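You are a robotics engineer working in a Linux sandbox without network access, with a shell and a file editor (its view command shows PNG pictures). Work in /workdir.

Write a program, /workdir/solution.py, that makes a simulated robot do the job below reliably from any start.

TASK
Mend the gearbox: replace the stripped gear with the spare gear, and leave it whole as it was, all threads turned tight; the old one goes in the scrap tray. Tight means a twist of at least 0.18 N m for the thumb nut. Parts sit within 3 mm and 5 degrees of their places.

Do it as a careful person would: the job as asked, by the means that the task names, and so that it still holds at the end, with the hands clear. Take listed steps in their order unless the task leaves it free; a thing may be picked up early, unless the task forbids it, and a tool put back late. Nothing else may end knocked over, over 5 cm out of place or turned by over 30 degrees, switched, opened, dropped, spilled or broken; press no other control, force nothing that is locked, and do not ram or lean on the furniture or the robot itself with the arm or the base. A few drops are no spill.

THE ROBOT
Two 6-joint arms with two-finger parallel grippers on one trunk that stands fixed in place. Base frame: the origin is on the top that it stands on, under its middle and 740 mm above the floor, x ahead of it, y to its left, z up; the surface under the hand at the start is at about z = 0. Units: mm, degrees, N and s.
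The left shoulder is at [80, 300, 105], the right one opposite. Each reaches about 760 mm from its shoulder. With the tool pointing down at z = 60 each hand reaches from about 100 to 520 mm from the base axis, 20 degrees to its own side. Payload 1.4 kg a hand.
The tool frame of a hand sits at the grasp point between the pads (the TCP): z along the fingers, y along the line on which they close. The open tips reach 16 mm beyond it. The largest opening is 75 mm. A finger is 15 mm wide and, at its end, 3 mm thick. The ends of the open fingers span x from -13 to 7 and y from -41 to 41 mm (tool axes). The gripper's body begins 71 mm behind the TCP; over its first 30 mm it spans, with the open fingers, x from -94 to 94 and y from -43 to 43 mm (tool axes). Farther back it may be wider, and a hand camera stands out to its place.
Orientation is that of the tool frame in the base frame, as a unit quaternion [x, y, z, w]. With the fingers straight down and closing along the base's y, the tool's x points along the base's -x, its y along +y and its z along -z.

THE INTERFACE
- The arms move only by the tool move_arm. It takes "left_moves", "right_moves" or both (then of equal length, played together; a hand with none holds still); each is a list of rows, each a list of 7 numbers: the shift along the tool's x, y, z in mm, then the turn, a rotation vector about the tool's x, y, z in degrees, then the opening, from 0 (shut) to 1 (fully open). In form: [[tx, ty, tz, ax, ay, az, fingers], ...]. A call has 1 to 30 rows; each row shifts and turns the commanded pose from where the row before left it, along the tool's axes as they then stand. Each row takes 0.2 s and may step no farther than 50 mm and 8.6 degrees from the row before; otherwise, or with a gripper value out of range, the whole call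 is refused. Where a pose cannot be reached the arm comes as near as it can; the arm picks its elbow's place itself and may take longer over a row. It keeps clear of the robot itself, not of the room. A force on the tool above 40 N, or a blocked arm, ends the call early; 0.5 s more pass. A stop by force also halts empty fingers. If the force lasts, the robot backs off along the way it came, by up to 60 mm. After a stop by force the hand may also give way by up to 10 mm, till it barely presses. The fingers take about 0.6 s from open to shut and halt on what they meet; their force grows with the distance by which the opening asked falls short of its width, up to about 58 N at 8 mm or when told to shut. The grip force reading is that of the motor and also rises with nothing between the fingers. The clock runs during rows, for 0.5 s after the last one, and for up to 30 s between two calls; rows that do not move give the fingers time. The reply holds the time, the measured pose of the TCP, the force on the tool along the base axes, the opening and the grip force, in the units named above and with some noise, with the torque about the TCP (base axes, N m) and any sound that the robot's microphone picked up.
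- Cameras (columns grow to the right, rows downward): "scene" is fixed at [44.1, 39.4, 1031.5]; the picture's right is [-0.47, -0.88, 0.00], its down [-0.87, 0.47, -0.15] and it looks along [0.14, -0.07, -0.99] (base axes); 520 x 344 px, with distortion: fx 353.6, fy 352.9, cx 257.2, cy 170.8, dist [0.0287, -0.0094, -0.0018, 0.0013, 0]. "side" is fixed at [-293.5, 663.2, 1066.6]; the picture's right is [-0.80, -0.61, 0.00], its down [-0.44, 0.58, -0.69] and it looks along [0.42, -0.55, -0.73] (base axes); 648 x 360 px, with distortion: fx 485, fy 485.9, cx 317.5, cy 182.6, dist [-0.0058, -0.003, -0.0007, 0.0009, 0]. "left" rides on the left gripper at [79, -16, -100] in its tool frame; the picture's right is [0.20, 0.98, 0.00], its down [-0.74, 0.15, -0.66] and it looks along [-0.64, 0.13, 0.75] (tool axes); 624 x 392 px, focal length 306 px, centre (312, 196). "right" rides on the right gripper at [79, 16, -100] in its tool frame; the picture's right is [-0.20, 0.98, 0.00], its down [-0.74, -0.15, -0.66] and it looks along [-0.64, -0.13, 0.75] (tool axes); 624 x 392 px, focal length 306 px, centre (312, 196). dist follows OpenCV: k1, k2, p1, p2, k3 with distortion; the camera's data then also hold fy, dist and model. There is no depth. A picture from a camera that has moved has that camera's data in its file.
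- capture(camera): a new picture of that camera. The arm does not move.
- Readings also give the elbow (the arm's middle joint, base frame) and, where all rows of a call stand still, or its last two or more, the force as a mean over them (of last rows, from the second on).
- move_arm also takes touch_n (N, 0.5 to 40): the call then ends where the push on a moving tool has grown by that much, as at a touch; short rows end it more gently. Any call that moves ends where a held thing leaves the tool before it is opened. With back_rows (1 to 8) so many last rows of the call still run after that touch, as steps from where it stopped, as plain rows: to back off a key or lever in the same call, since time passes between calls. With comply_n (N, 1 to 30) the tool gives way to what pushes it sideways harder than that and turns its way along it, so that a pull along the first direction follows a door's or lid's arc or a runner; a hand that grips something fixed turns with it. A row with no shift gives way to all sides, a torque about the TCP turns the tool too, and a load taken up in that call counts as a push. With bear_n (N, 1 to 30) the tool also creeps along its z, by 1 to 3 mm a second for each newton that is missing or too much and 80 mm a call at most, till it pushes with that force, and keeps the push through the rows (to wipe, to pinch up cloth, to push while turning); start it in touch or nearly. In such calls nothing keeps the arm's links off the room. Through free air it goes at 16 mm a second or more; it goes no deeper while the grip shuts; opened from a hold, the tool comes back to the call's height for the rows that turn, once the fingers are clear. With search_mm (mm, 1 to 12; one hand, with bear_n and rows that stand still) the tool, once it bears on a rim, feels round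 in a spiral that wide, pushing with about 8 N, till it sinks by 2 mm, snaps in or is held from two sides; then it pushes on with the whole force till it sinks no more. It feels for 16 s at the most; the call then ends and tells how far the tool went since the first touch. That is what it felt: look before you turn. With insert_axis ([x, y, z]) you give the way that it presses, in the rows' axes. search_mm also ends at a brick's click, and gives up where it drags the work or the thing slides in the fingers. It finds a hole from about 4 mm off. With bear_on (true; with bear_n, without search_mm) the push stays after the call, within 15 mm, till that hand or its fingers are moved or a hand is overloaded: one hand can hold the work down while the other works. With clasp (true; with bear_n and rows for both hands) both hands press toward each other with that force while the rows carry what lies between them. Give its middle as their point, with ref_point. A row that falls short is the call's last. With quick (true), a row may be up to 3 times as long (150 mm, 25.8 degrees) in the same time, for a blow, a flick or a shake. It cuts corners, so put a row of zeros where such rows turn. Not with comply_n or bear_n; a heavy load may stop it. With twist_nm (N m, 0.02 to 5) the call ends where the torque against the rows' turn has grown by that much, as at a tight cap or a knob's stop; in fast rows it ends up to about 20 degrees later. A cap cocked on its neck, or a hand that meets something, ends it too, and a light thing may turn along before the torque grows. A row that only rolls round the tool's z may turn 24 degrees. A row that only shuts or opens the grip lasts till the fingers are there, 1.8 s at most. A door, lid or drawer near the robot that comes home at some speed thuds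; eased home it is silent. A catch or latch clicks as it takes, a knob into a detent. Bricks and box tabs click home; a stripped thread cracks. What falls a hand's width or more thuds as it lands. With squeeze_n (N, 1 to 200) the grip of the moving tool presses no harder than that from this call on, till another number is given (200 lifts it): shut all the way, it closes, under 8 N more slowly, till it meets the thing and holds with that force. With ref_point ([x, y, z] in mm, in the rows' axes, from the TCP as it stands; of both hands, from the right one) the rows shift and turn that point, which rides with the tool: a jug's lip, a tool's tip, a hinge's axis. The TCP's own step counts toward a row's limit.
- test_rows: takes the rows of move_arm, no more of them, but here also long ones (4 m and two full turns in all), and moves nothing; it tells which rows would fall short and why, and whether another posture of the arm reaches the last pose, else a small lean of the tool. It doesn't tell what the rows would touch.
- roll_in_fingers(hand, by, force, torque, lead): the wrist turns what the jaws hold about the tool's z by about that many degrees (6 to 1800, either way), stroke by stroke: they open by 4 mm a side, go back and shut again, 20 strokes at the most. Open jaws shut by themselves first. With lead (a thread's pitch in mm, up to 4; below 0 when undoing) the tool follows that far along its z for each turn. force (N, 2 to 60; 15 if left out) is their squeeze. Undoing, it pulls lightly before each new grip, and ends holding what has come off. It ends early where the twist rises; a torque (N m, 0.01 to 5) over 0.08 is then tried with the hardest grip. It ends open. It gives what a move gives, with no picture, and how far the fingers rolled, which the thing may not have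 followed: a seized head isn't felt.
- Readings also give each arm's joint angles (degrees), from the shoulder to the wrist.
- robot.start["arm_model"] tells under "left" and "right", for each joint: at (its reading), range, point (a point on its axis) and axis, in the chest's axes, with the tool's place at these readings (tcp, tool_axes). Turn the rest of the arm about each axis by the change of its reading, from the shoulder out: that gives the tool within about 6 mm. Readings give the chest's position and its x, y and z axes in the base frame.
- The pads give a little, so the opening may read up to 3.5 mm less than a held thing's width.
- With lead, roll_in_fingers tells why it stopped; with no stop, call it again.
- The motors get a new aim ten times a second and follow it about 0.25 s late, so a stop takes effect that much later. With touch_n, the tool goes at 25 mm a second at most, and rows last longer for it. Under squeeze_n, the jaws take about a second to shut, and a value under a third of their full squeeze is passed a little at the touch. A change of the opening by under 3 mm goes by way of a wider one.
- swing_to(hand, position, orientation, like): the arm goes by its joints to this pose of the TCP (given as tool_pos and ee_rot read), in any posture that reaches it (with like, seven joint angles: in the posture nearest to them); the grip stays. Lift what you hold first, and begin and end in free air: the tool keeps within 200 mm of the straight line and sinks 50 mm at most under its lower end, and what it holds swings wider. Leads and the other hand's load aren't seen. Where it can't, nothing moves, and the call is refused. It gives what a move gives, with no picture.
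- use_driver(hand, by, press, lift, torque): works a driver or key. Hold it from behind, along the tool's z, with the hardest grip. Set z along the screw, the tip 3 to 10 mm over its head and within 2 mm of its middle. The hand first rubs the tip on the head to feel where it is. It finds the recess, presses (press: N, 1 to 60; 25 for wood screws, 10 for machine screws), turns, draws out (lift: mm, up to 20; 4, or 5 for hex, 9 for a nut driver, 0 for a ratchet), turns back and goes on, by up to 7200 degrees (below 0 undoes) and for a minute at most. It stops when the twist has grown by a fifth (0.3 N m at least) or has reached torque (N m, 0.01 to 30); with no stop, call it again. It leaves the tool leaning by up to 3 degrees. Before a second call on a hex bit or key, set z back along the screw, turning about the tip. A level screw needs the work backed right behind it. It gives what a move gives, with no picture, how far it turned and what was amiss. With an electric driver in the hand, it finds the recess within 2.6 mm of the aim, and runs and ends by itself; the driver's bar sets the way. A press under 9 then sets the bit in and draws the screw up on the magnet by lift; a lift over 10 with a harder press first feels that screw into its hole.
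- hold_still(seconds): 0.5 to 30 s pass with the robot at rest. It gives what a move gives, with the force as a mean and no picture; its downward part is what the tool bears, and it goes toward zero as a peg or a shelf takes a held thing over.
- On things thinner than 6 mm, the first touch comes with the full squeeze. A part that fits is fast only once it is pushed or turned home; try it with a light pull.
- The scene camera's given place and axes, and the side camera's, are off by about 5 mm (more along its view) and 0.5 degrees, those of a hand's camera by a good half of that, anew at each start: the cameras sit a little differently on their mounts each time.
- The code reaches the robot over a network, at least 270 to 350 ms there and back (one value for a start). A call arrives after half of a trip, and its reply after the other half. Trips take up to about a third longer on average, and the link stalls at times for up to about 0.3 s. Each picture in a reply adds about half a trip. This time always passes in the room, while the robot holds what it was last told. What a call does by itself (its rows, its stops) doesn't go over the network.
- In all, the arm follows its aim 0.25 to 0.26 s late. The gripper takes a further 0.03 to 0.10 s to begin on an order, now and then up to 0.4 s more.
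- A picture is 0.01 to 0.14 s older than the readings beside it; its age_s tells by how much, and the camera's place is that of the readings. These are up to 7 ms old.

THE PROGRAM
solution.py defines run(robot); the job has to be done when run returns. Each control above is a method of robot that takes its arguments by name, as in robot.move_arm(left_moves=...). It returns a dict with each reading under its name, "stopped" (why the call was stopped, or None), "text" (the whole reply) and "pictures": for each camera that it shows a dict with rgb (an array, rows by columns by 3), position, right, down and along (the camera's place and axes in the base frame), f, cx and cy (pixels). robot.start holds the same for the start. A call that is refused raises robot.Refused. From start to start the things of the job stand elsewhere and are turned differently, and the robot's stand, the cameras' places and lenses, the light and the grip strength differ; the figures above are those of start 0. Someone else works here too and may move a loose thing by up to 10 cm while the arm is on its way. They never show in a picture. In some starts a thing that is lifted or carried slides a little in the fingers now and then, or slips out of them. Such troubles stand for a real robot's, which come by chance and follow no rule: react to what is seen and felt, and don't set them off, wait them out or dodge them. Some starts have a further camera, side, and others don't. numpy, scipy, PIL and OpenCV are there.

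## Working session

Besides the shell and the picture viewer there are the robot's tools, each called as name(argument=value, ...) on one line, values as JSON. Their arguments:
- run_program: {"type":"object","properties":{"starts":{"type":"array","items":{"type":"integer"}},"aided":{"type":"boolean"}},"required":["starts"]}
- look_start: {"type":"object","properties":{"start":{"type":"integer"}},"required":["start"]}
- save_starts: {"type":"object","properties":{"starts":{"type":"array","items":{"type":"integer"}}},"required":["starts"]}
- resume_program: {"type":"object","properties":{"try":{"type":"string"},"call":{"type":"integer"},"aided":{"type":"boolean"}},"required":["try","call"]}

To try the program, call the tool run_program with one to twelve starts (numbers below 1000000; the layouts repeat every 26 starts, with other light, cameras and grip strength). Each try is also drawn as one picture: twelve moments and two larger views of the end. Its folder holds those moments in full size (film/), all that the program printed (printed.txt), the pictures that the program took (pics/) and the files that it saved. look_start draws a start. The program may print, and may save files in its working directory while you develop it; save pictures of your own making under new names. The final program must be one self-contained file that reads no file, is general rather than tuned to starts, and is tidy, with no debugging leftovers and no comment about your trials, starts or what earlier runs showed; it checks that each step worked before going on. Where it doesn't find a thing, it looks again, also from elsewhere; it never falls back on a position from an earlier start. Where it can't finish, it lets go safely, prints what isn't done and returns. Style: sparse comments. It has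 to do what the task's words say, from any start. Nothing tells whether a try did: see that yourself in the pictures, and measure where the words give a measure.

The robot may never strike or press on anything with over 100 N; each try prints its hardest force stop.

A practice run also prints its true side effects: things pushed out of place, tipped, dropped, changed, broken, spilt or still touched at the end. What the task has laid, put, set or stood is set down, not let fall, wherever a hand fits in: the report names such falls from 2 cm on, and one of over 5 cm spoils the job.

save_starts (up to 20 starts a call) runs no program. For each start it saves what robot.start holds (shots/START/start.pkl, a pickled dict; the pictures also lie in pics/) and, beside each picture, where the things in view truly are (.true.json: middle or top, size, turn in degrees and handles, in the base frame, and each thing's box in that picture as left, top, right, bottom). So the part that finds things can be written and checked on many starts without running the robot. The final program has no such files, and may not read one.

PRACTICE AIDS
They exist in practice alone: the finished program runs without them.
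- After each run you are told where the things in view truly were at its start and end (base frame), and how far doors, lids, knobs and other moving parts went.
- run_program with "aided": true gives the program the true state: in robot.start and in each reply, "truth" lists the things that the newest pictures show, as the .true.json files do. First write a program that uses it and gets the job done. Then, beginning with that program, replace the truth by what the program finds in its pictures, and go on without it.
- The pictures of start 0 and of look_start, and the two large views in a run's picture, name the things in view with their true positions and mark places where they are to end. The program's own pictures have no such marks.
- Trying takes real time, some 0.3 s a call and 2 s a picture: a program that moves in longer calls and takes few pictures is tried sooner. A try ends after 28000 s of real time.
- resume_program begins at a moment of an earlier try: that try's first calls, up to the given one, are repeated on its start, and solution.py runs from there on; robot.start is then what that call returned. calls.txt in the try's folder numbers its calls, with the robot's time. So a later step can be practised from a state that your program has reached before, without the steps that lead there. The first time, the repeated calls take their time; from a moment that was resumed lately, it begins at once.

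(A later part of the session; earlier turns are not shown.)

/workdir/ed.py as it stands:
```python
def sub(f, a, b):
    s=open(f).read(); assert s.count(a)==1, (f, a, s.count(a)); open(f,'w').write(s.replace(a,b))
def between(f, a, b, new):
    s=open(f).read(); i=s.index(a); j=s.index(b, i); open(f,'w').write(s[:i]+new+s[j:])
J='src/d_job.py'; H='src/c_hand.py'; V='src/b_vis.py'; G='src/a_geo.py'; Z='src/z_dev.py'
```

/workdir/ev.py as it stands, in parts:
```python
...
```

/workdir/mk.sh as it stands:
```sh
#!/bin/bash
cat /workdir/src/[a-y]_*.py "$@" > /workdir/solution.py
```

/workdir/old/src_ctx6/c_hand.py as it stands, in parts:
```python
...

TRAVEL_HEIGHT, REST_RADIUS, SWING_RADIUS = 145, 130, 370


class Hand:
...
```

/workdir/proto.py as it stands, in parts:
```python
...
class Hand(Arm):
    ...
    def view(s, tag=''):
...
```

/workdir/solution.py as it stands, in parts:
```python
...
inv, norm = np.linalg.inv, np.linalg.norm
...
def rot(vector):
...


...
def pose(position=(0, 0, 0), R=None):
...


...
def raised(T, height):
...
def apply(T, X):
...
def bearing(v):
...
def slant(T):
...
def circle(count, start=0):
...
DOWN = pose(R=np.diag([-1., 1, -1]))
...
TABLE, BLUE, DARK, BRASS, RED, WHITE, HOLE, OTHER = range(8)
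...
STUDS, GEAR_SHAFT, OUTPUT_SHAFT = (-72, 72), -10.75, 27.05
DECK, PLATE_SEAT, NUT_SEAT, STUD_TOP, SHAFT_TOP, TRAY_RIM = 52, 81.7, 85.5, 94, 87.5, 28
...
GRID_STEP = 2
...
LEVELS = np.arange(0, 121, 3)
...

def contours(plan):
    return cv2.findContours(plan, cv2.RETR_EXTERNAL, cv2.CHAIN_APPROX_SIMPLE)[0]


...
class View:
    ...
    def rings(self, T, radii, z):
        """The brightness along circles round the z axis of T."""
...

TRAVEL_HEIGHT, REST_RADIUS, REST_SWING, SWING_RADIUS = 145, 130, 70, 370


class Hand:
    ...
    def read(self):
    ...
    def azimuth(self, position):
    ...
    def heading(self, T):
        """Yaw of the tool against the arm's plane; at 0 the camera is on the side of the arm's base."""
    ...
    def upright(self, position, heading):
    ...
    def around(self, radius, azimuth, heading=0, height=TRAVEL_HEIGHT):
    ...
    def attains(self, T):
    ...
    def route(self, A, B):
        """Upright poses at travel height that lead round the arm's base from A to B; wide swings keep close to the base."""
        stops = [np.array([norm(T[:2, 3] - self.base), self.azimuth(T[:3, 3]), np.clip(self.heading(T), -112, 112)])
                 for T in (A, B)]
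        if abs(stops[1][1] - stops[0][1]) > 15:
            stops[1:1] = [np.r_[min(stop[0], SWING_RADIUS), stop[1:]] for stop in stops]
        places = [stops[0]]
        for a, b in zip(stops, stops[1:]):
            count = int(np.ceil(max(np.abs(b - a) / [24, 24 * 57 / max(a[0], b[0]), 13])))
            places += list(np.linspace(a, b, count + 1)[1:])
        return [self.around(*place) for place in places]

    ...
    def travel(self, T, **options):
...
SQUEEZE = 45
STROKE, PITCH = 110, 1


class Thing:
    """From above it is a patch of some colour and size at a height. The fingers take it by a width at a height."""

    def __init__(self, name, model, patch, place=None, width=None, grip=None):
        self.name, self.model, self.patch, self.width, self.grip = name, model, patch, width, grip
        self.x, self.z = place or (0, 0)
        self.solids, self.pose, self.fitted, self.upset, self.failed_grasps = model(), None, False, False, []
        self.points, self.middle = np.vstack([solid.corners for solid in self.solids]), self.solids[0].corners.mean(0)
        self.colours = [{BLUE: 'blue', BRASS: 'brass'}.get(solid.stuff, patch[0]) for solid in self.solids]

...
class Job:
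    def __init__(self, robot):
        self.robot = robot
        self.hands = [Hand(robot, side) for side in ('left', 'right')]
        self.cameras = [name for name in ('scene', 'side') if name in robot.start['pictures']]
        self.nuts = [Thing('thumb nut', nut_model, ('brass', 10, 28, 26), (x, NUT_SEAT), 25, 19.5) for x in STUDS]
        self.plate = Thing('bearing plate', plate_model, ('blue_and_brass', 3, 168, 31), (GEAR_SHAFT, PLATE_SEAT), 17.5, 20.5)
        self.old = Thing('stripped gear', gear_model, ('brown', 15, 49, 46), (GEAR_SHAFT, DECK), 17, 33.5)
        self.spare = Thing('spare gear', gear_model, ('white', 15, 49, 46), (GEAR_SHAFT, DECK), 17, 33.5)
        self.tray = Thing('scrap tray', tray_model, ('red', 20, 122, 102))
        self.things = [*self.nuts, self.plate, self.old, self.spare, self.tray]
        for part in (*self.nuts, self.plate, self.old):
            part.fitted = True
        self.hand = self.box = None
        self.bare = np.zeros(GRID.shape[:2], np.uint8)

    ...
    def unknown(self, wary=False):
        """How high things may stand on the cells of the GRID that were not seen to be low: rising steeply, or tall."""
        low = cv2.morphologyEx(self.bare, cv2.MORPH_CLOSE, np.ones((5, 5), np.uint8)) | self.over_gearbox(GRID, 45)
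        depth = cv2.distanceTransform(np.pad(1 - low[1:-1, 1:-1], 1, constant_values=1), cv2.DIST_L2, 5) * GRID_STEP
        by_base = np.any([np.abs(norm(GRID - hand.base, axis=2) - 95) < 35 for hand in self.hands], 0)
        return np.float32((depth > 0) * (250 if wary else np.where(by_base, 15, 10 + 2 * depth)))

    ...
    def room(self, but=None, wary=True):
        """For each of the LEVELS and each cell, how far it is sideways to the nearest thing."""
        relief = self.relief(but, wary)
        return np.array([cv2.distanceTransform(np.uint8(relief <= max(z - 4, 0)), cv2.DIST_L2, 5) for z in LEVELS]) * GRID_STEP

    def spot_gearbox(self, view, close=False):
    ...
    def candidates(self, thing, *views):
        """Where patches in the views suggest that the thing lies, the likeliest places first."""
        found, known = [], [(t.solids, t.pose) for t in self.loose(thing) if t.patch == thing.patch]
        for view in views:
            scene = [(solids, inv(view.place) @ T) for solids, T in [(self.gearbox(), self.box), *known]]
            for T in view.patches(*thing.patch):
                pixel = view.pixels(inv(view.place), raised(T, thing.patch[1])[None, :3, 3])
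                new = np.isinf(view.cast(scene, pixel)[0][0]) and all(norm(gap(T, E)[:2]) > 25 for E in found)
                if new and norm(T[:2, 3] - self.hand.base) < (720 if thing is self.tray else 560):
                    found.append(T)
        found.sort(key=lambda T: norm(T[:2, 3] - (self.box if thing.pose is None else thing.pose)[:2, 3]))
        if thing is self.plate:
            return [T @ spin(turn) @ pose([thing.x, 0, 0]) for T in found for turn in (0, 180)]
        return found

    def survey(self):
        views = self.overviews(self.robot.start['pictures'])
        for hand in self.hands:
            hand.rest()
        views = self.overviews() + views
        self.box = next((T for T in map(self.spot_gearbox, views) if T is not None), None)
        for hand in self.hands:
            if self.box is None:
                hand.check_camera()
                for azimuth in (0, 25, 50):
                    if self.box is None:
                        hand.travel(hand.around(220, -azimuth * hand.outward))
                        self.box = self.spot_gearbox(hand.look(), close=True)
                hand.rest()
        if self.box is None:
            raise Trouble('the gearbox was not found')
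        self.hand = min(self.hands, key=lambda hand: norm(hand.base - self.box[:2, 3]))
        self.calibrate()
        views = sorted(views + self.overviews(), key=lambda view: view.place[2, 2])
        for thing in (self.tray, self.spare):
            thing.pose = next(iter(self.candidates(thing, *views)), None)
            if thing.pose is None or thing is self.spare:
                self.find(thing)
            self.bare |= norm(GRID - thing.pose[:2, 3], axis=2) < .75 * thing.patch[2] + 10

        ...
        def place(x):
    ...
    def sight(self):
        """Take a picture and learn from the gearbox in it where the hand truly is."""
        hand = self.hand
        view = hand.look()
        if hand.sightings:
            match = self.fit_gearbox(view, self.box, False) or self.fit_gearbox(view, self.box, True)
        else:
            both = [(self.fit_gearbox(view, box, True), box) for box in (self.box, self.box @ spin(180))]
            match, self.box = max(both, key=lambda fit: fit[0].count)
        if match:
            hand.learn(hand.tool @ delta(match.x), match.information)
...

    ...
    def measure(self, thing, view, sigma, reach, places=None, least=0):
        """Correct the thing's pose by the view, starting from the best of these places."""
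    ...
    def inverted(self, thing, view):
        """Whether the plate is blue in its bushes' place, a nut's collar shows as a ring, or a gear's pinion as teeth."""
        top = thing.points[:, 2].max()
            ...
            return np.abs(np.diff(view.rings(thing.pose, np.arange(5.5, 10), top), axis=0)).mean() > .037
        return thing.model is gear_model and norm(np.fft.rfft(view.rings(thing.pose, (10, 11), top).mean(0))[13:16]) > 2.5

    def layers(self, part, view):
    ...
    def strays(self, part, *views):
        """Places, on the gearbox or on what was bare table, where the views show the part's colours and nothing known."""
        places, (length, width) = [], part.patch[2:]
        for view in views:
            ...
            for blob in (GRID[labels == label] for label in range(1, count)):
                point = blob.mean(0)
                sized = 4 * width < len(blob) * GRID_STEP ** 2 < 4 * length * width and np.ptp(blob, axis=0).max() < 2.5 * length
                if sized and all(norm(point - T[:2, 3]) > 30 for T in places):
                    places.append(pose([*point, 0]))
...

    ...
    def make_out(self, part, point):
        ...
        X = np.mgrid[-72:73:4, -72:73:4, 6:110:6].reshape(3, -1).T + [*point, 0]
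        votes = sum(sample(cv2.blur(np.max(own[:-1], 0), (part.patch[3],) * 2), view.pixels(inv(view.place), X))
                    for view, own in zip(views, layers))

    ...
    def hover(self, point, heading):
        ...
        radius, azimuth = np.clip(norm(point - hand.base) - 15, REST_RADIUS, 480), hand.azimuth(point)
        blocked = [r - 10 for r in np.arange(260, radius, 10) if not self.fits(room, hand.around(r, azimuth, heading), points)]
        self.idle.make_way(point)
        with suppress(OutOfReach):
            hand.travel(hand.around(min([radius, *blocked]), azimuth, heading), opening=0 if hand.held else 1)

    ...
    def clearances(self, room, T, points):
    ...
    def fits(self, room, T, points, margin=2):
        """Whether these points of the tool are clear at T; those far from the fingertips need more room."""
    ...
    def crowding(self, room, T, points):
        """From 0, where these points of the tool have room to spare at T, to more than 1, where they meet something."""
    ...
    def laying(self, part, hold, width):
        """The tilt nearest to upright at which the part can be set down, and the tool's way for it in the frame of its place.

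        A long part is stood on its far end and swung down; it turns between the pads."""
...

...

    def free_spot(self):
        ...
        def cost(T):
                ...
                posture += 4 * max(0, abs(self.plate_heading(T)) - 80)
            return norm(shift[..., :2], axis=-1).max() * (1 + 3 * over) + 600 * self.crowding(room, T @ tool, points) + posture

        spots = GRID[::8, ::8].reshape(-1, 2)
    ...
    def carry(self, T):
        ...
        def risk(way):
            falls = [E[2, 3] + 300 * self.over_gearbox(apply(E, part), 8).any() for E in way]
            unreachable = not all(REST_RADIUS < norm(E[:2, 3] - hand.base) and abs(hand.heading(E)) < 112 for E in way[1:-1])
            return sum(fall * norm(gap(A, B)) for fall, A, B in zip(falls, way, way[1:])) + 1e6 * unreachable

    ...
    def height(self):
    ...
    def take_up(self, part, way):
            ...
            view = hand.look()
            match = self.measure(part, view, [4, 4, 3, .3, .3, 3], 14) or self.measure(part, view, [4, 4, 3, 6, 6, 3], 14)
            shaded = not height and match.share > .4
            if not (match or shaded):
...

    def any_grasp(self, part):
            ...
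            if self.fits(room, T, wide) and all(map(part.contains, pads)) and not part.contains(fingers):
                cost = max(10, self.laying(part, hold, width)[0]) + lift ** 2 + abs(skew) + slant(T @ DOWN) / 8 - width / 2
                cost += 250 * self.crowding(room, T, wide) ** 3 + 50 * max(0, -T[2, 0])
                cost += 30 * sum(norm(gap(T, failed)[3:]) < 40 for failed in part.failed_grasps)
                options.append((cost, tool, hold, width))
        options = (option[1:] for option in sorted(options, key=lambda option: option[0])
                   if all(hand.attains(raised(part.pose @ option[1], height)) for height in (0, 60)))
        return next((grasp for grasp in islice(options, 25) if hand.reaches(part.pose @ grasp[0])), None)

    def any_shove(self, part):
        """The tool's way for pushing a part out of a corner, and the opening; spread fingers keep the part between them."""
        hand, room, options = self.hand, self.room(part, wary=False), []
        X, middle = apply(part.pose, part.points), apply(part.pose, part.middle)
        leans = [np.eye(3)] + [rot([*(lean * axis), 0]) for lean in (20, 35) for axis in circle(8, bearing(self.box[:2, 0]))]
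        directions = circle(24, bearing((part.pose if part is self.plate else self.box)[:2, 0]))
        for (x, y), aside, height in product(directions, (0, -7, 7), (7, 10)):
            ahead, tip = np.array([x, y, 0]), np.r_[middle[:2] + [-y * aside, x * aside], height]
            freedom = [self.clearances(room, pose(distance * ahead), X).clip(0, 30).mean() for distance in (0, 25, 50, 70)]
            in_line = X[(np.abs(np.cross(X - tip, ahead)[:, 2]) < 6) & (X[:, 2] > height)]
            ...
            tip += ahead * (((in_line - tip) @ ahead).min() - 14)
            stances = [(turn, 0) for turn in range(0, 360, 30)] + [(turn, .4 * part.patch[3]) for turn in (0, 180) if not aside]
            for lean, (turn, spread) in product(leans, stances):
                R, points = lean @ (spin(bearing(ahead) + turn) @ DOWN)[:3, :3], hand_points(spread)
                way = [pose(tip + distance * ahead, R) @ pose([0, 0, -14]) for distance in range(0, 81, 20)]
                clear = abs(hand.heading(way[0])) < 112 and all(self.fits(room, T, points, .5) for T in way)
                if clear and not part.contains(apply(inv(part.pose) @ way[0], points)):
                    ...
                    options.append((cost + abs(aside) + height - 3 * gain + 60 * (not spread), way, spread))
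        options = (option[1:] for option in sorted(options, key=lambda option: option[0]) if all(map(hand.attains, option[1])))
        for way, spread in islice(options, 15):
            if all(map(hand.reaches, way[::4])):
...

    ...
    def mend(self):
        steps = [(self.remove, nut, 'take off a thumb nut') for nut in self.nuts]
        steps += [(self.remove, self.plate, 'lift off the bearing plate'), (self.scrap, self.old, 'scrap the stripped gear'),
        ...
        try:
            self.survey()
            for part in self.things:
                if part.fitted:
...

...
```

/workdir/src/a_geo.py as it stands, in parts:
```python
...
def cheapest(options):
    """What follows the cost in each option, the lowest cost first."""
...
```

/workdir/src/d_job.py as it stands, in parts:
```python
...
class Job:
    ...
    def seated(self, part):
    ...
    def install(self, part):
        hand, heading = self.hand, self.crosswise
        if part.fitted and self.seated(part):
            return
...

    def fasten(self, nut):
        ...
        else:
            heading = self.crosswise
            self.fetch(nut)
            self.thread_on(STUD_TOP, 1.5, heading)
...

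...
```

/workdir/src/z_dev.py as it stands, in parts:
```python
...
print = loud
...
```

```bash
cd /workdir; python - <<'E'
from ed import *
sub(J, """STROKE, PITCH = 110, 1


class Thing:
    \"\"\"From above it is a patch of some colour and size at a height. The fingers take it by a width at a height.\"\"\"

    def __init__(self, name, model, patch, place=None, width=None, grip=None):
        self.name, self.model, self.patch, self.width, self.grip = name, model, patch, width, grip
        self.x, self.z = place or (0, 0)
""", """STROKE, PITCH = 110, 1

Patch = namedtuple('Patch', 'colour height length width')


class Thing:
    \"\"\"The patch is its look from above, the seat its x and z on the gearbox, the grip a width and the TCP's height.\"\"\"

    def __init__(self, name, model, patch, seat=(0, 0), grip=(0, 0)):
        self.name, self.model, self.patch = name, model, Patch(*patch)
        (self.x, self.z), (self.width, self.grip) = seat, grip
""")
sub(J, "{BLUE: 'blue', BRASS: 'brass'}.get(solid.stuff, patch[0])", "{BLUE: 'blue', BRASS: 'brass'}.get(solid.stuff, self.patch.colour)")
between(J, "        self.nuts = [Thing(", "        self.tray = Thing(", """        self.nuts = [Thing('thumb nut', nut_model, ('brass', 10, 28, 26), (x, NUT_SEAT), (25, 19.5)) for x in STUDS]
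        self.plate = Thing('bearing plate', plate_model, ('blue_and_brass', 3, 168, 31),
                           (GEAR_SHAFT, PLATE_SEAT), (17.5, 20.5))
        self.old = Thing('stripped gear', gear_model, ('brown', 15, 49, 46), (GEAR_SHAFT, DECK), (17, 33.5))
        self.spare = Thing('spare gear', gear_model, ('white', 15, 49, 46), (GEAR_SHAFT, DECK), (17, 33.5))
""")
sub(J, "raised(T, thing.patch[1])", "raised(T, thing.patch.height)")
sub(J, ".75 * thing.patch[2] + 10", ".75 * thing.patch.length + 10")
sub(J, "(part.patch[3],) * 2", "(part.patch.width,) * 2")
sub(J, """        return np.array([cv2.distanceTransform(np.uint8(relief <= max(z - 4, 0)), cv2.DIST_L2, 5) for z in LEVELS]) * GRID_STEP
""", """        return np.array([depths(relief <= max(z - 4, 0)) for z in LEVELS])
""")
sub(J, """        depth = cv2.distanceTransform(np.pad(1 - low[1:-1, 1:-1], 1, constant_values=1), cv2.DIST_L2, 5) * GRID_STEP
""", """        depth = depths(np.pad(1 - low[1:-1, 1:-1], 1, constant_values=1))
""")
sub(V, """def contours(plan):""", """def depths(plan):
    \"\"\"How far each marked cell is from the nearest unmarked one.\"\"\"
    return cv2.distanceTransform(np.uint8(plan), cv2.DIST_L2, 5) * GRID_STEP


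def contours(plan):""")
sub(J, '''"""Whether the plate is blue in its bushes' place, a nut's collar shows as a ring, or a gear's pinion as teeth."""''',
 '''"""Upside down, the plate is blue in its bushes' place, a nut shows its collar and a gear its pinion."""''')
sub(J, """        return thing.model is gear_model and norm(np.fft.rfft(view.rings(thing.pose, (10, 11), top).mean(0))[13:16]) > 2.5
""", """        if thing.model is gear_model:
            return norm(np.fft.rfft(view.rings(thing.pose, (10, 11), top).mean(0))[13:16]) > 2.5
        return False
""")
sub(J, '''"""Places, on the gearbox or on what was bare table, where the views show the part's colours and nothing known."""
        places, (length, width) = [], part.patch[2:]''', '''"""Places on the gearbox or the table where the views show the part's colours and nothing known."""
        places, length, width = [], part.patch.length, part.patch.width''')
sub(J, """                point = blob.mean(0)
                sized = 4 * width < len(blob) * GRID_STEP ** 2 < 4 * length * width and np.ptp(blob, axis=0).max() < 2.5 * length
""", """                point, area, extent = blob.mean(0), len(blob) * GRID_STEP ** 2, np.ptp(blob, axis=0).max()
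                sized = 4 * width < area < 4 * length * width and extent < 2.5 * length
""")
sub(J, """        hand = self.hand
        if thing.pose is not None:
            yield thing.pose
        for stand_aside in (self.stand_back, lambda: hand.travel(hand.upright(apply(self.box, [0, 0, TRAVEL_HEIGHT]), 0))):
""", """        hand, over_box = self.hand, apply(self.box, [0, 0, TRAVEL_HEIGHT])
        if thing.pose is not None:
            yield thing.pose
        for stand_aside in (self.stand_back, lambda: hand.travel(hand.upright(over_box, 0))):
""")
sub(J, """        blocked = [r - 10 for r in np.arange(260, radius, 10) if not self.fits(room, hand.around(r, azimuth, heading), points)]
""", """        blocked = [r - 10 for r in np.arange(260, radius, 10)
                   if not self.fits(room, hand.around(r, azimuth, heading), points)]
""")
sub(J, '''"""The tilt nearest to upright at which the part can be set down, and the tool's way for it in the frame of its place.
''', '''"""The least tilt at which the part can be set down, and the tool's way for that, in the frame of its place.
''')
sub(J, """            return norm(shift[..., :2], axis=-1).max() * (1 + 3 * over) + 600 * self.crowding(room, T @ tool, points) + posture
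""", """            distance = norm(shift[..., :2], axis=-1).max()
            return distance * (1 + 3 * over) + 600 * self.crowding(room, T @ tool, points) + posture
""")
sub(J, """            unreachable = not all(REST_RADIUS < norm(E[:2, 3] - hand.base) and abs(hand.heading(E)) < 112 for E in way[1:-1])
""", """            unreachable = any(norm(E[:2, 3] - hand.base) <= REST_RADIUS or abs(hand.heading(E)) >= WRIST_TURN
                              for E in way[1:-1])
""")
sub(H, "TRAVEL_HEIGHT, REST_RADIUS, REST_SWING, SWING_RADIUS = 145, 130, 70, 370\n", "TRAVEL_HEIGHT, REST_RADIUS, SWING_RADIUS = 145, 130, 370\nREST_SWING, WRIST_TURN = 70, 112\n")
sub(H, """        stops = [np.array([norm(T[:2, 3] - self.base), self.azimuth(T[:3, 3]), np.clip(self.heading(T), -112, 112)])
                 for T in (A, B)]
""", """        stops = [np.array([norm(T[:2, 3] - self.base), self.azimuth(T[:3, 3]),
                           np.clip(self.heading(T), -WRIST_TURN, WRIST_TURN)]) for T in (A, B)]
""")
sub(J, """            match = self.measure(part, view, [4, 4, 3, .3, .3, 3], 14) or self.measure(part, view, [4, 4, 3, 6, 6, 3], 14)
""", """            match = (self.measure(part, view, [4, 4, 3, .3, .3, 3], 14)
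                     or self.measure(part, view, [4, 4, 3, 6, 6, 3], 14))
""")
sub(J, """                cost = max(10, self.laying(part, hold, width)[0]) + lift ** 2 + abs(skew) + slant(T @ DOWN) / 8 - width / 2
                cost += 250 * self.crowding(room, T, wide) ** 3 + 50 * max(0, -T[2, 0])
""", """                cost = max(10, self.laying(part, hold, width)[0]) + lift ** 2 + abs(skew) - width / 2
                cost += 250 * self.crowding(room, T, wide) ** 3 + slant(T @ DOWN) / 8 + 50 * max(0, -T[2, 0])
""")
sub(J, """        options = (option[1:] for option in sorted(options, key=lambda option: option[0])
                   if all(hand.attains(raised(part.pose @ option[1], height)) for height in (0, 60)))
""", """        options = (grasp for grasp in cheapest(options)
                   if all(hand.attains(raised(part.pose @ grasp[0], height)) for height in (0, 60)))
""")
sub(J, '''"""The tool's way for pushing a part out of a corner, and the opening; spread fingers keep the part between them."""''',
 '''"""The tool's way for pushing a part out of a corner, and the opening; spread fingers keep it between them."""''')
sub(J, """        leans = [np.eye(3)] + [rot([*(lean * axis), 0]) for lean in (20, 35) for axis in circle(8, bearing(self.box[:2, 0]))]
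""", """        axes = circle(8, bearing(self.box[:2, 0]))
        leans = [np.eye(3)] + [rot([*(lean * axis), 0]) for lean in (20, 35) for axis in axes]
""")
sub(J, "freedom = [self.clearances(room, pose(distance * ahead), X).clip(0, 30).mean() for distance in (0, 25, 50, 70)]", "freedom = [self.clearances(room, pose(far * ahead), X).clip(0, 30).mean() for far in (0, 25, 50, 70)]")
sub(J, """            stances = [(turn, 0) for turn in range(0, 360, 30)] + [(turn, .4 * part.patch[3]) for turn in (0, 180) if not aside]
""", """            stances = [(turn, 0) for turn in range(0, 360, 30)]
            stances += [(turn, .4 * part.patch.width) for turn in (0, 180) if not aside]
""")
sub(J, "clear = abs(hand.heading(way[0])) < 112 and", "clear = abs(hand.heading(way[0])) < WRIST_TURN and")
sub(J, """        options = (option[1:] for option in sorted(options, key=lambda option: option[0]) if all(map(hand.attains, option[1])))
""", """        options = ((way, spread) for way, spread in cheapest(options) if all(map(hand.attains, way)))
""")
between(J, "        steps = [(self.remove, nut, 'take off a thumb nut')", "        try:\n            self.survey()", """        steps = [*((self.remove, nut, 'take off a thumb nut') for nut in self.nuts),
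                 (self.remove, self.plate, 'lift off the bearing plate'),
                 (self.scrap, self.old, 'scrap the stripped gear'),
                 (self.install, self.spare, 'fit the spare gear'),
                 (self.install, self.plate, 'put the bearing plate back'),
                 *((self.fasten, nut, 'tighten a thumb nut') for nut in self.nuts[::-1])]
""")
E
awk 'length>120 {print FILENAME":"FNR": "$0}' src/[a-d]_*.py; ./mk.sh; python - <<'E'
import ast,re
src=open('/workdir/solution.py').read(); t=ast.parse(src)
names=[n.name for n in ast.walk(t) if isinstance(n,(ast.FunctionDef,ast.ClassDef))]
for n in t.body:
    if isinstance(n,ast.Assign): names+=[x.id for x in ast.walk(n.targets[0]) if isinstance(x,ast.Name)]
    if isinstance(n,(ast.Import,ast.ImportFrom)): names+=[a.asname or a.name for a in n.names]
print('used once:',[n for n in set(names) if len(re.findall(r'\b'+re.escape(n)+r'\b',src))<2])
attrs=set(re.findall(r'self\.(\w+)',src)); print([a for a in attrs if len(re.findall(r'\.'+a+r'\b',src))<2 and a not in names])
for f in ast.walk(t):
    if isinstance(f,ast.FunctionDef):
        st={x.id for x in ast.walk(f) if isinstance(x,ast.Name) and isinstance(x.ctx,ast.Store)}|{a.arg for a in f.args.args}
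        ld={x.id for x in ast.walk(f) if isinstance(x,ast.Name) and isinstance(x.ctx,ast.Load)}
        if st-ld-{'_','self'}: print(f.name, st-ld-{'_','self'})
E
```

```text
used once: ['__bool__', 'run']
[]
install {'hand'}
```

```bash
cd /workdir; python - <<'E'
from ed import *
sub(J, """        hand, heading = self.hand, self.crosswise
        if part.fitted and self.seated(part):""", """        heading = self.crosswise
        if part.fitted and self.seated(part):""")
E
python t36.py 039_start21 15 0; python t36.py 043_start30 105 0; OMP_NUM_THREADS=1 timeout 200 python ev.py 043_start30 0 10 >/dev/null && echo ok; ./mk.sh src/z_dev.py src/zz_drop.py
```

```text
[-212.93  -12.65   11.38] 168.68605067347826
grasp w 25 lean 7 cam 0.0 heading 45 [-0.   -0.    9.55] 131.99999999999997
1.7044134140014648
shove 0 [-205.93   13.05   24.  ] [-205.93  -66.95   24.  ] 0 44.47161686082859
3.5467967987060547
[-95.65 -20.51   9.52] 174.43361423649918
1.4461278915405273
shove 0 [-107.44    5.53   23.16] [-107.44  -74.47   23.16] 20 -57.49271209501771
2.5068211555480957
ok
```

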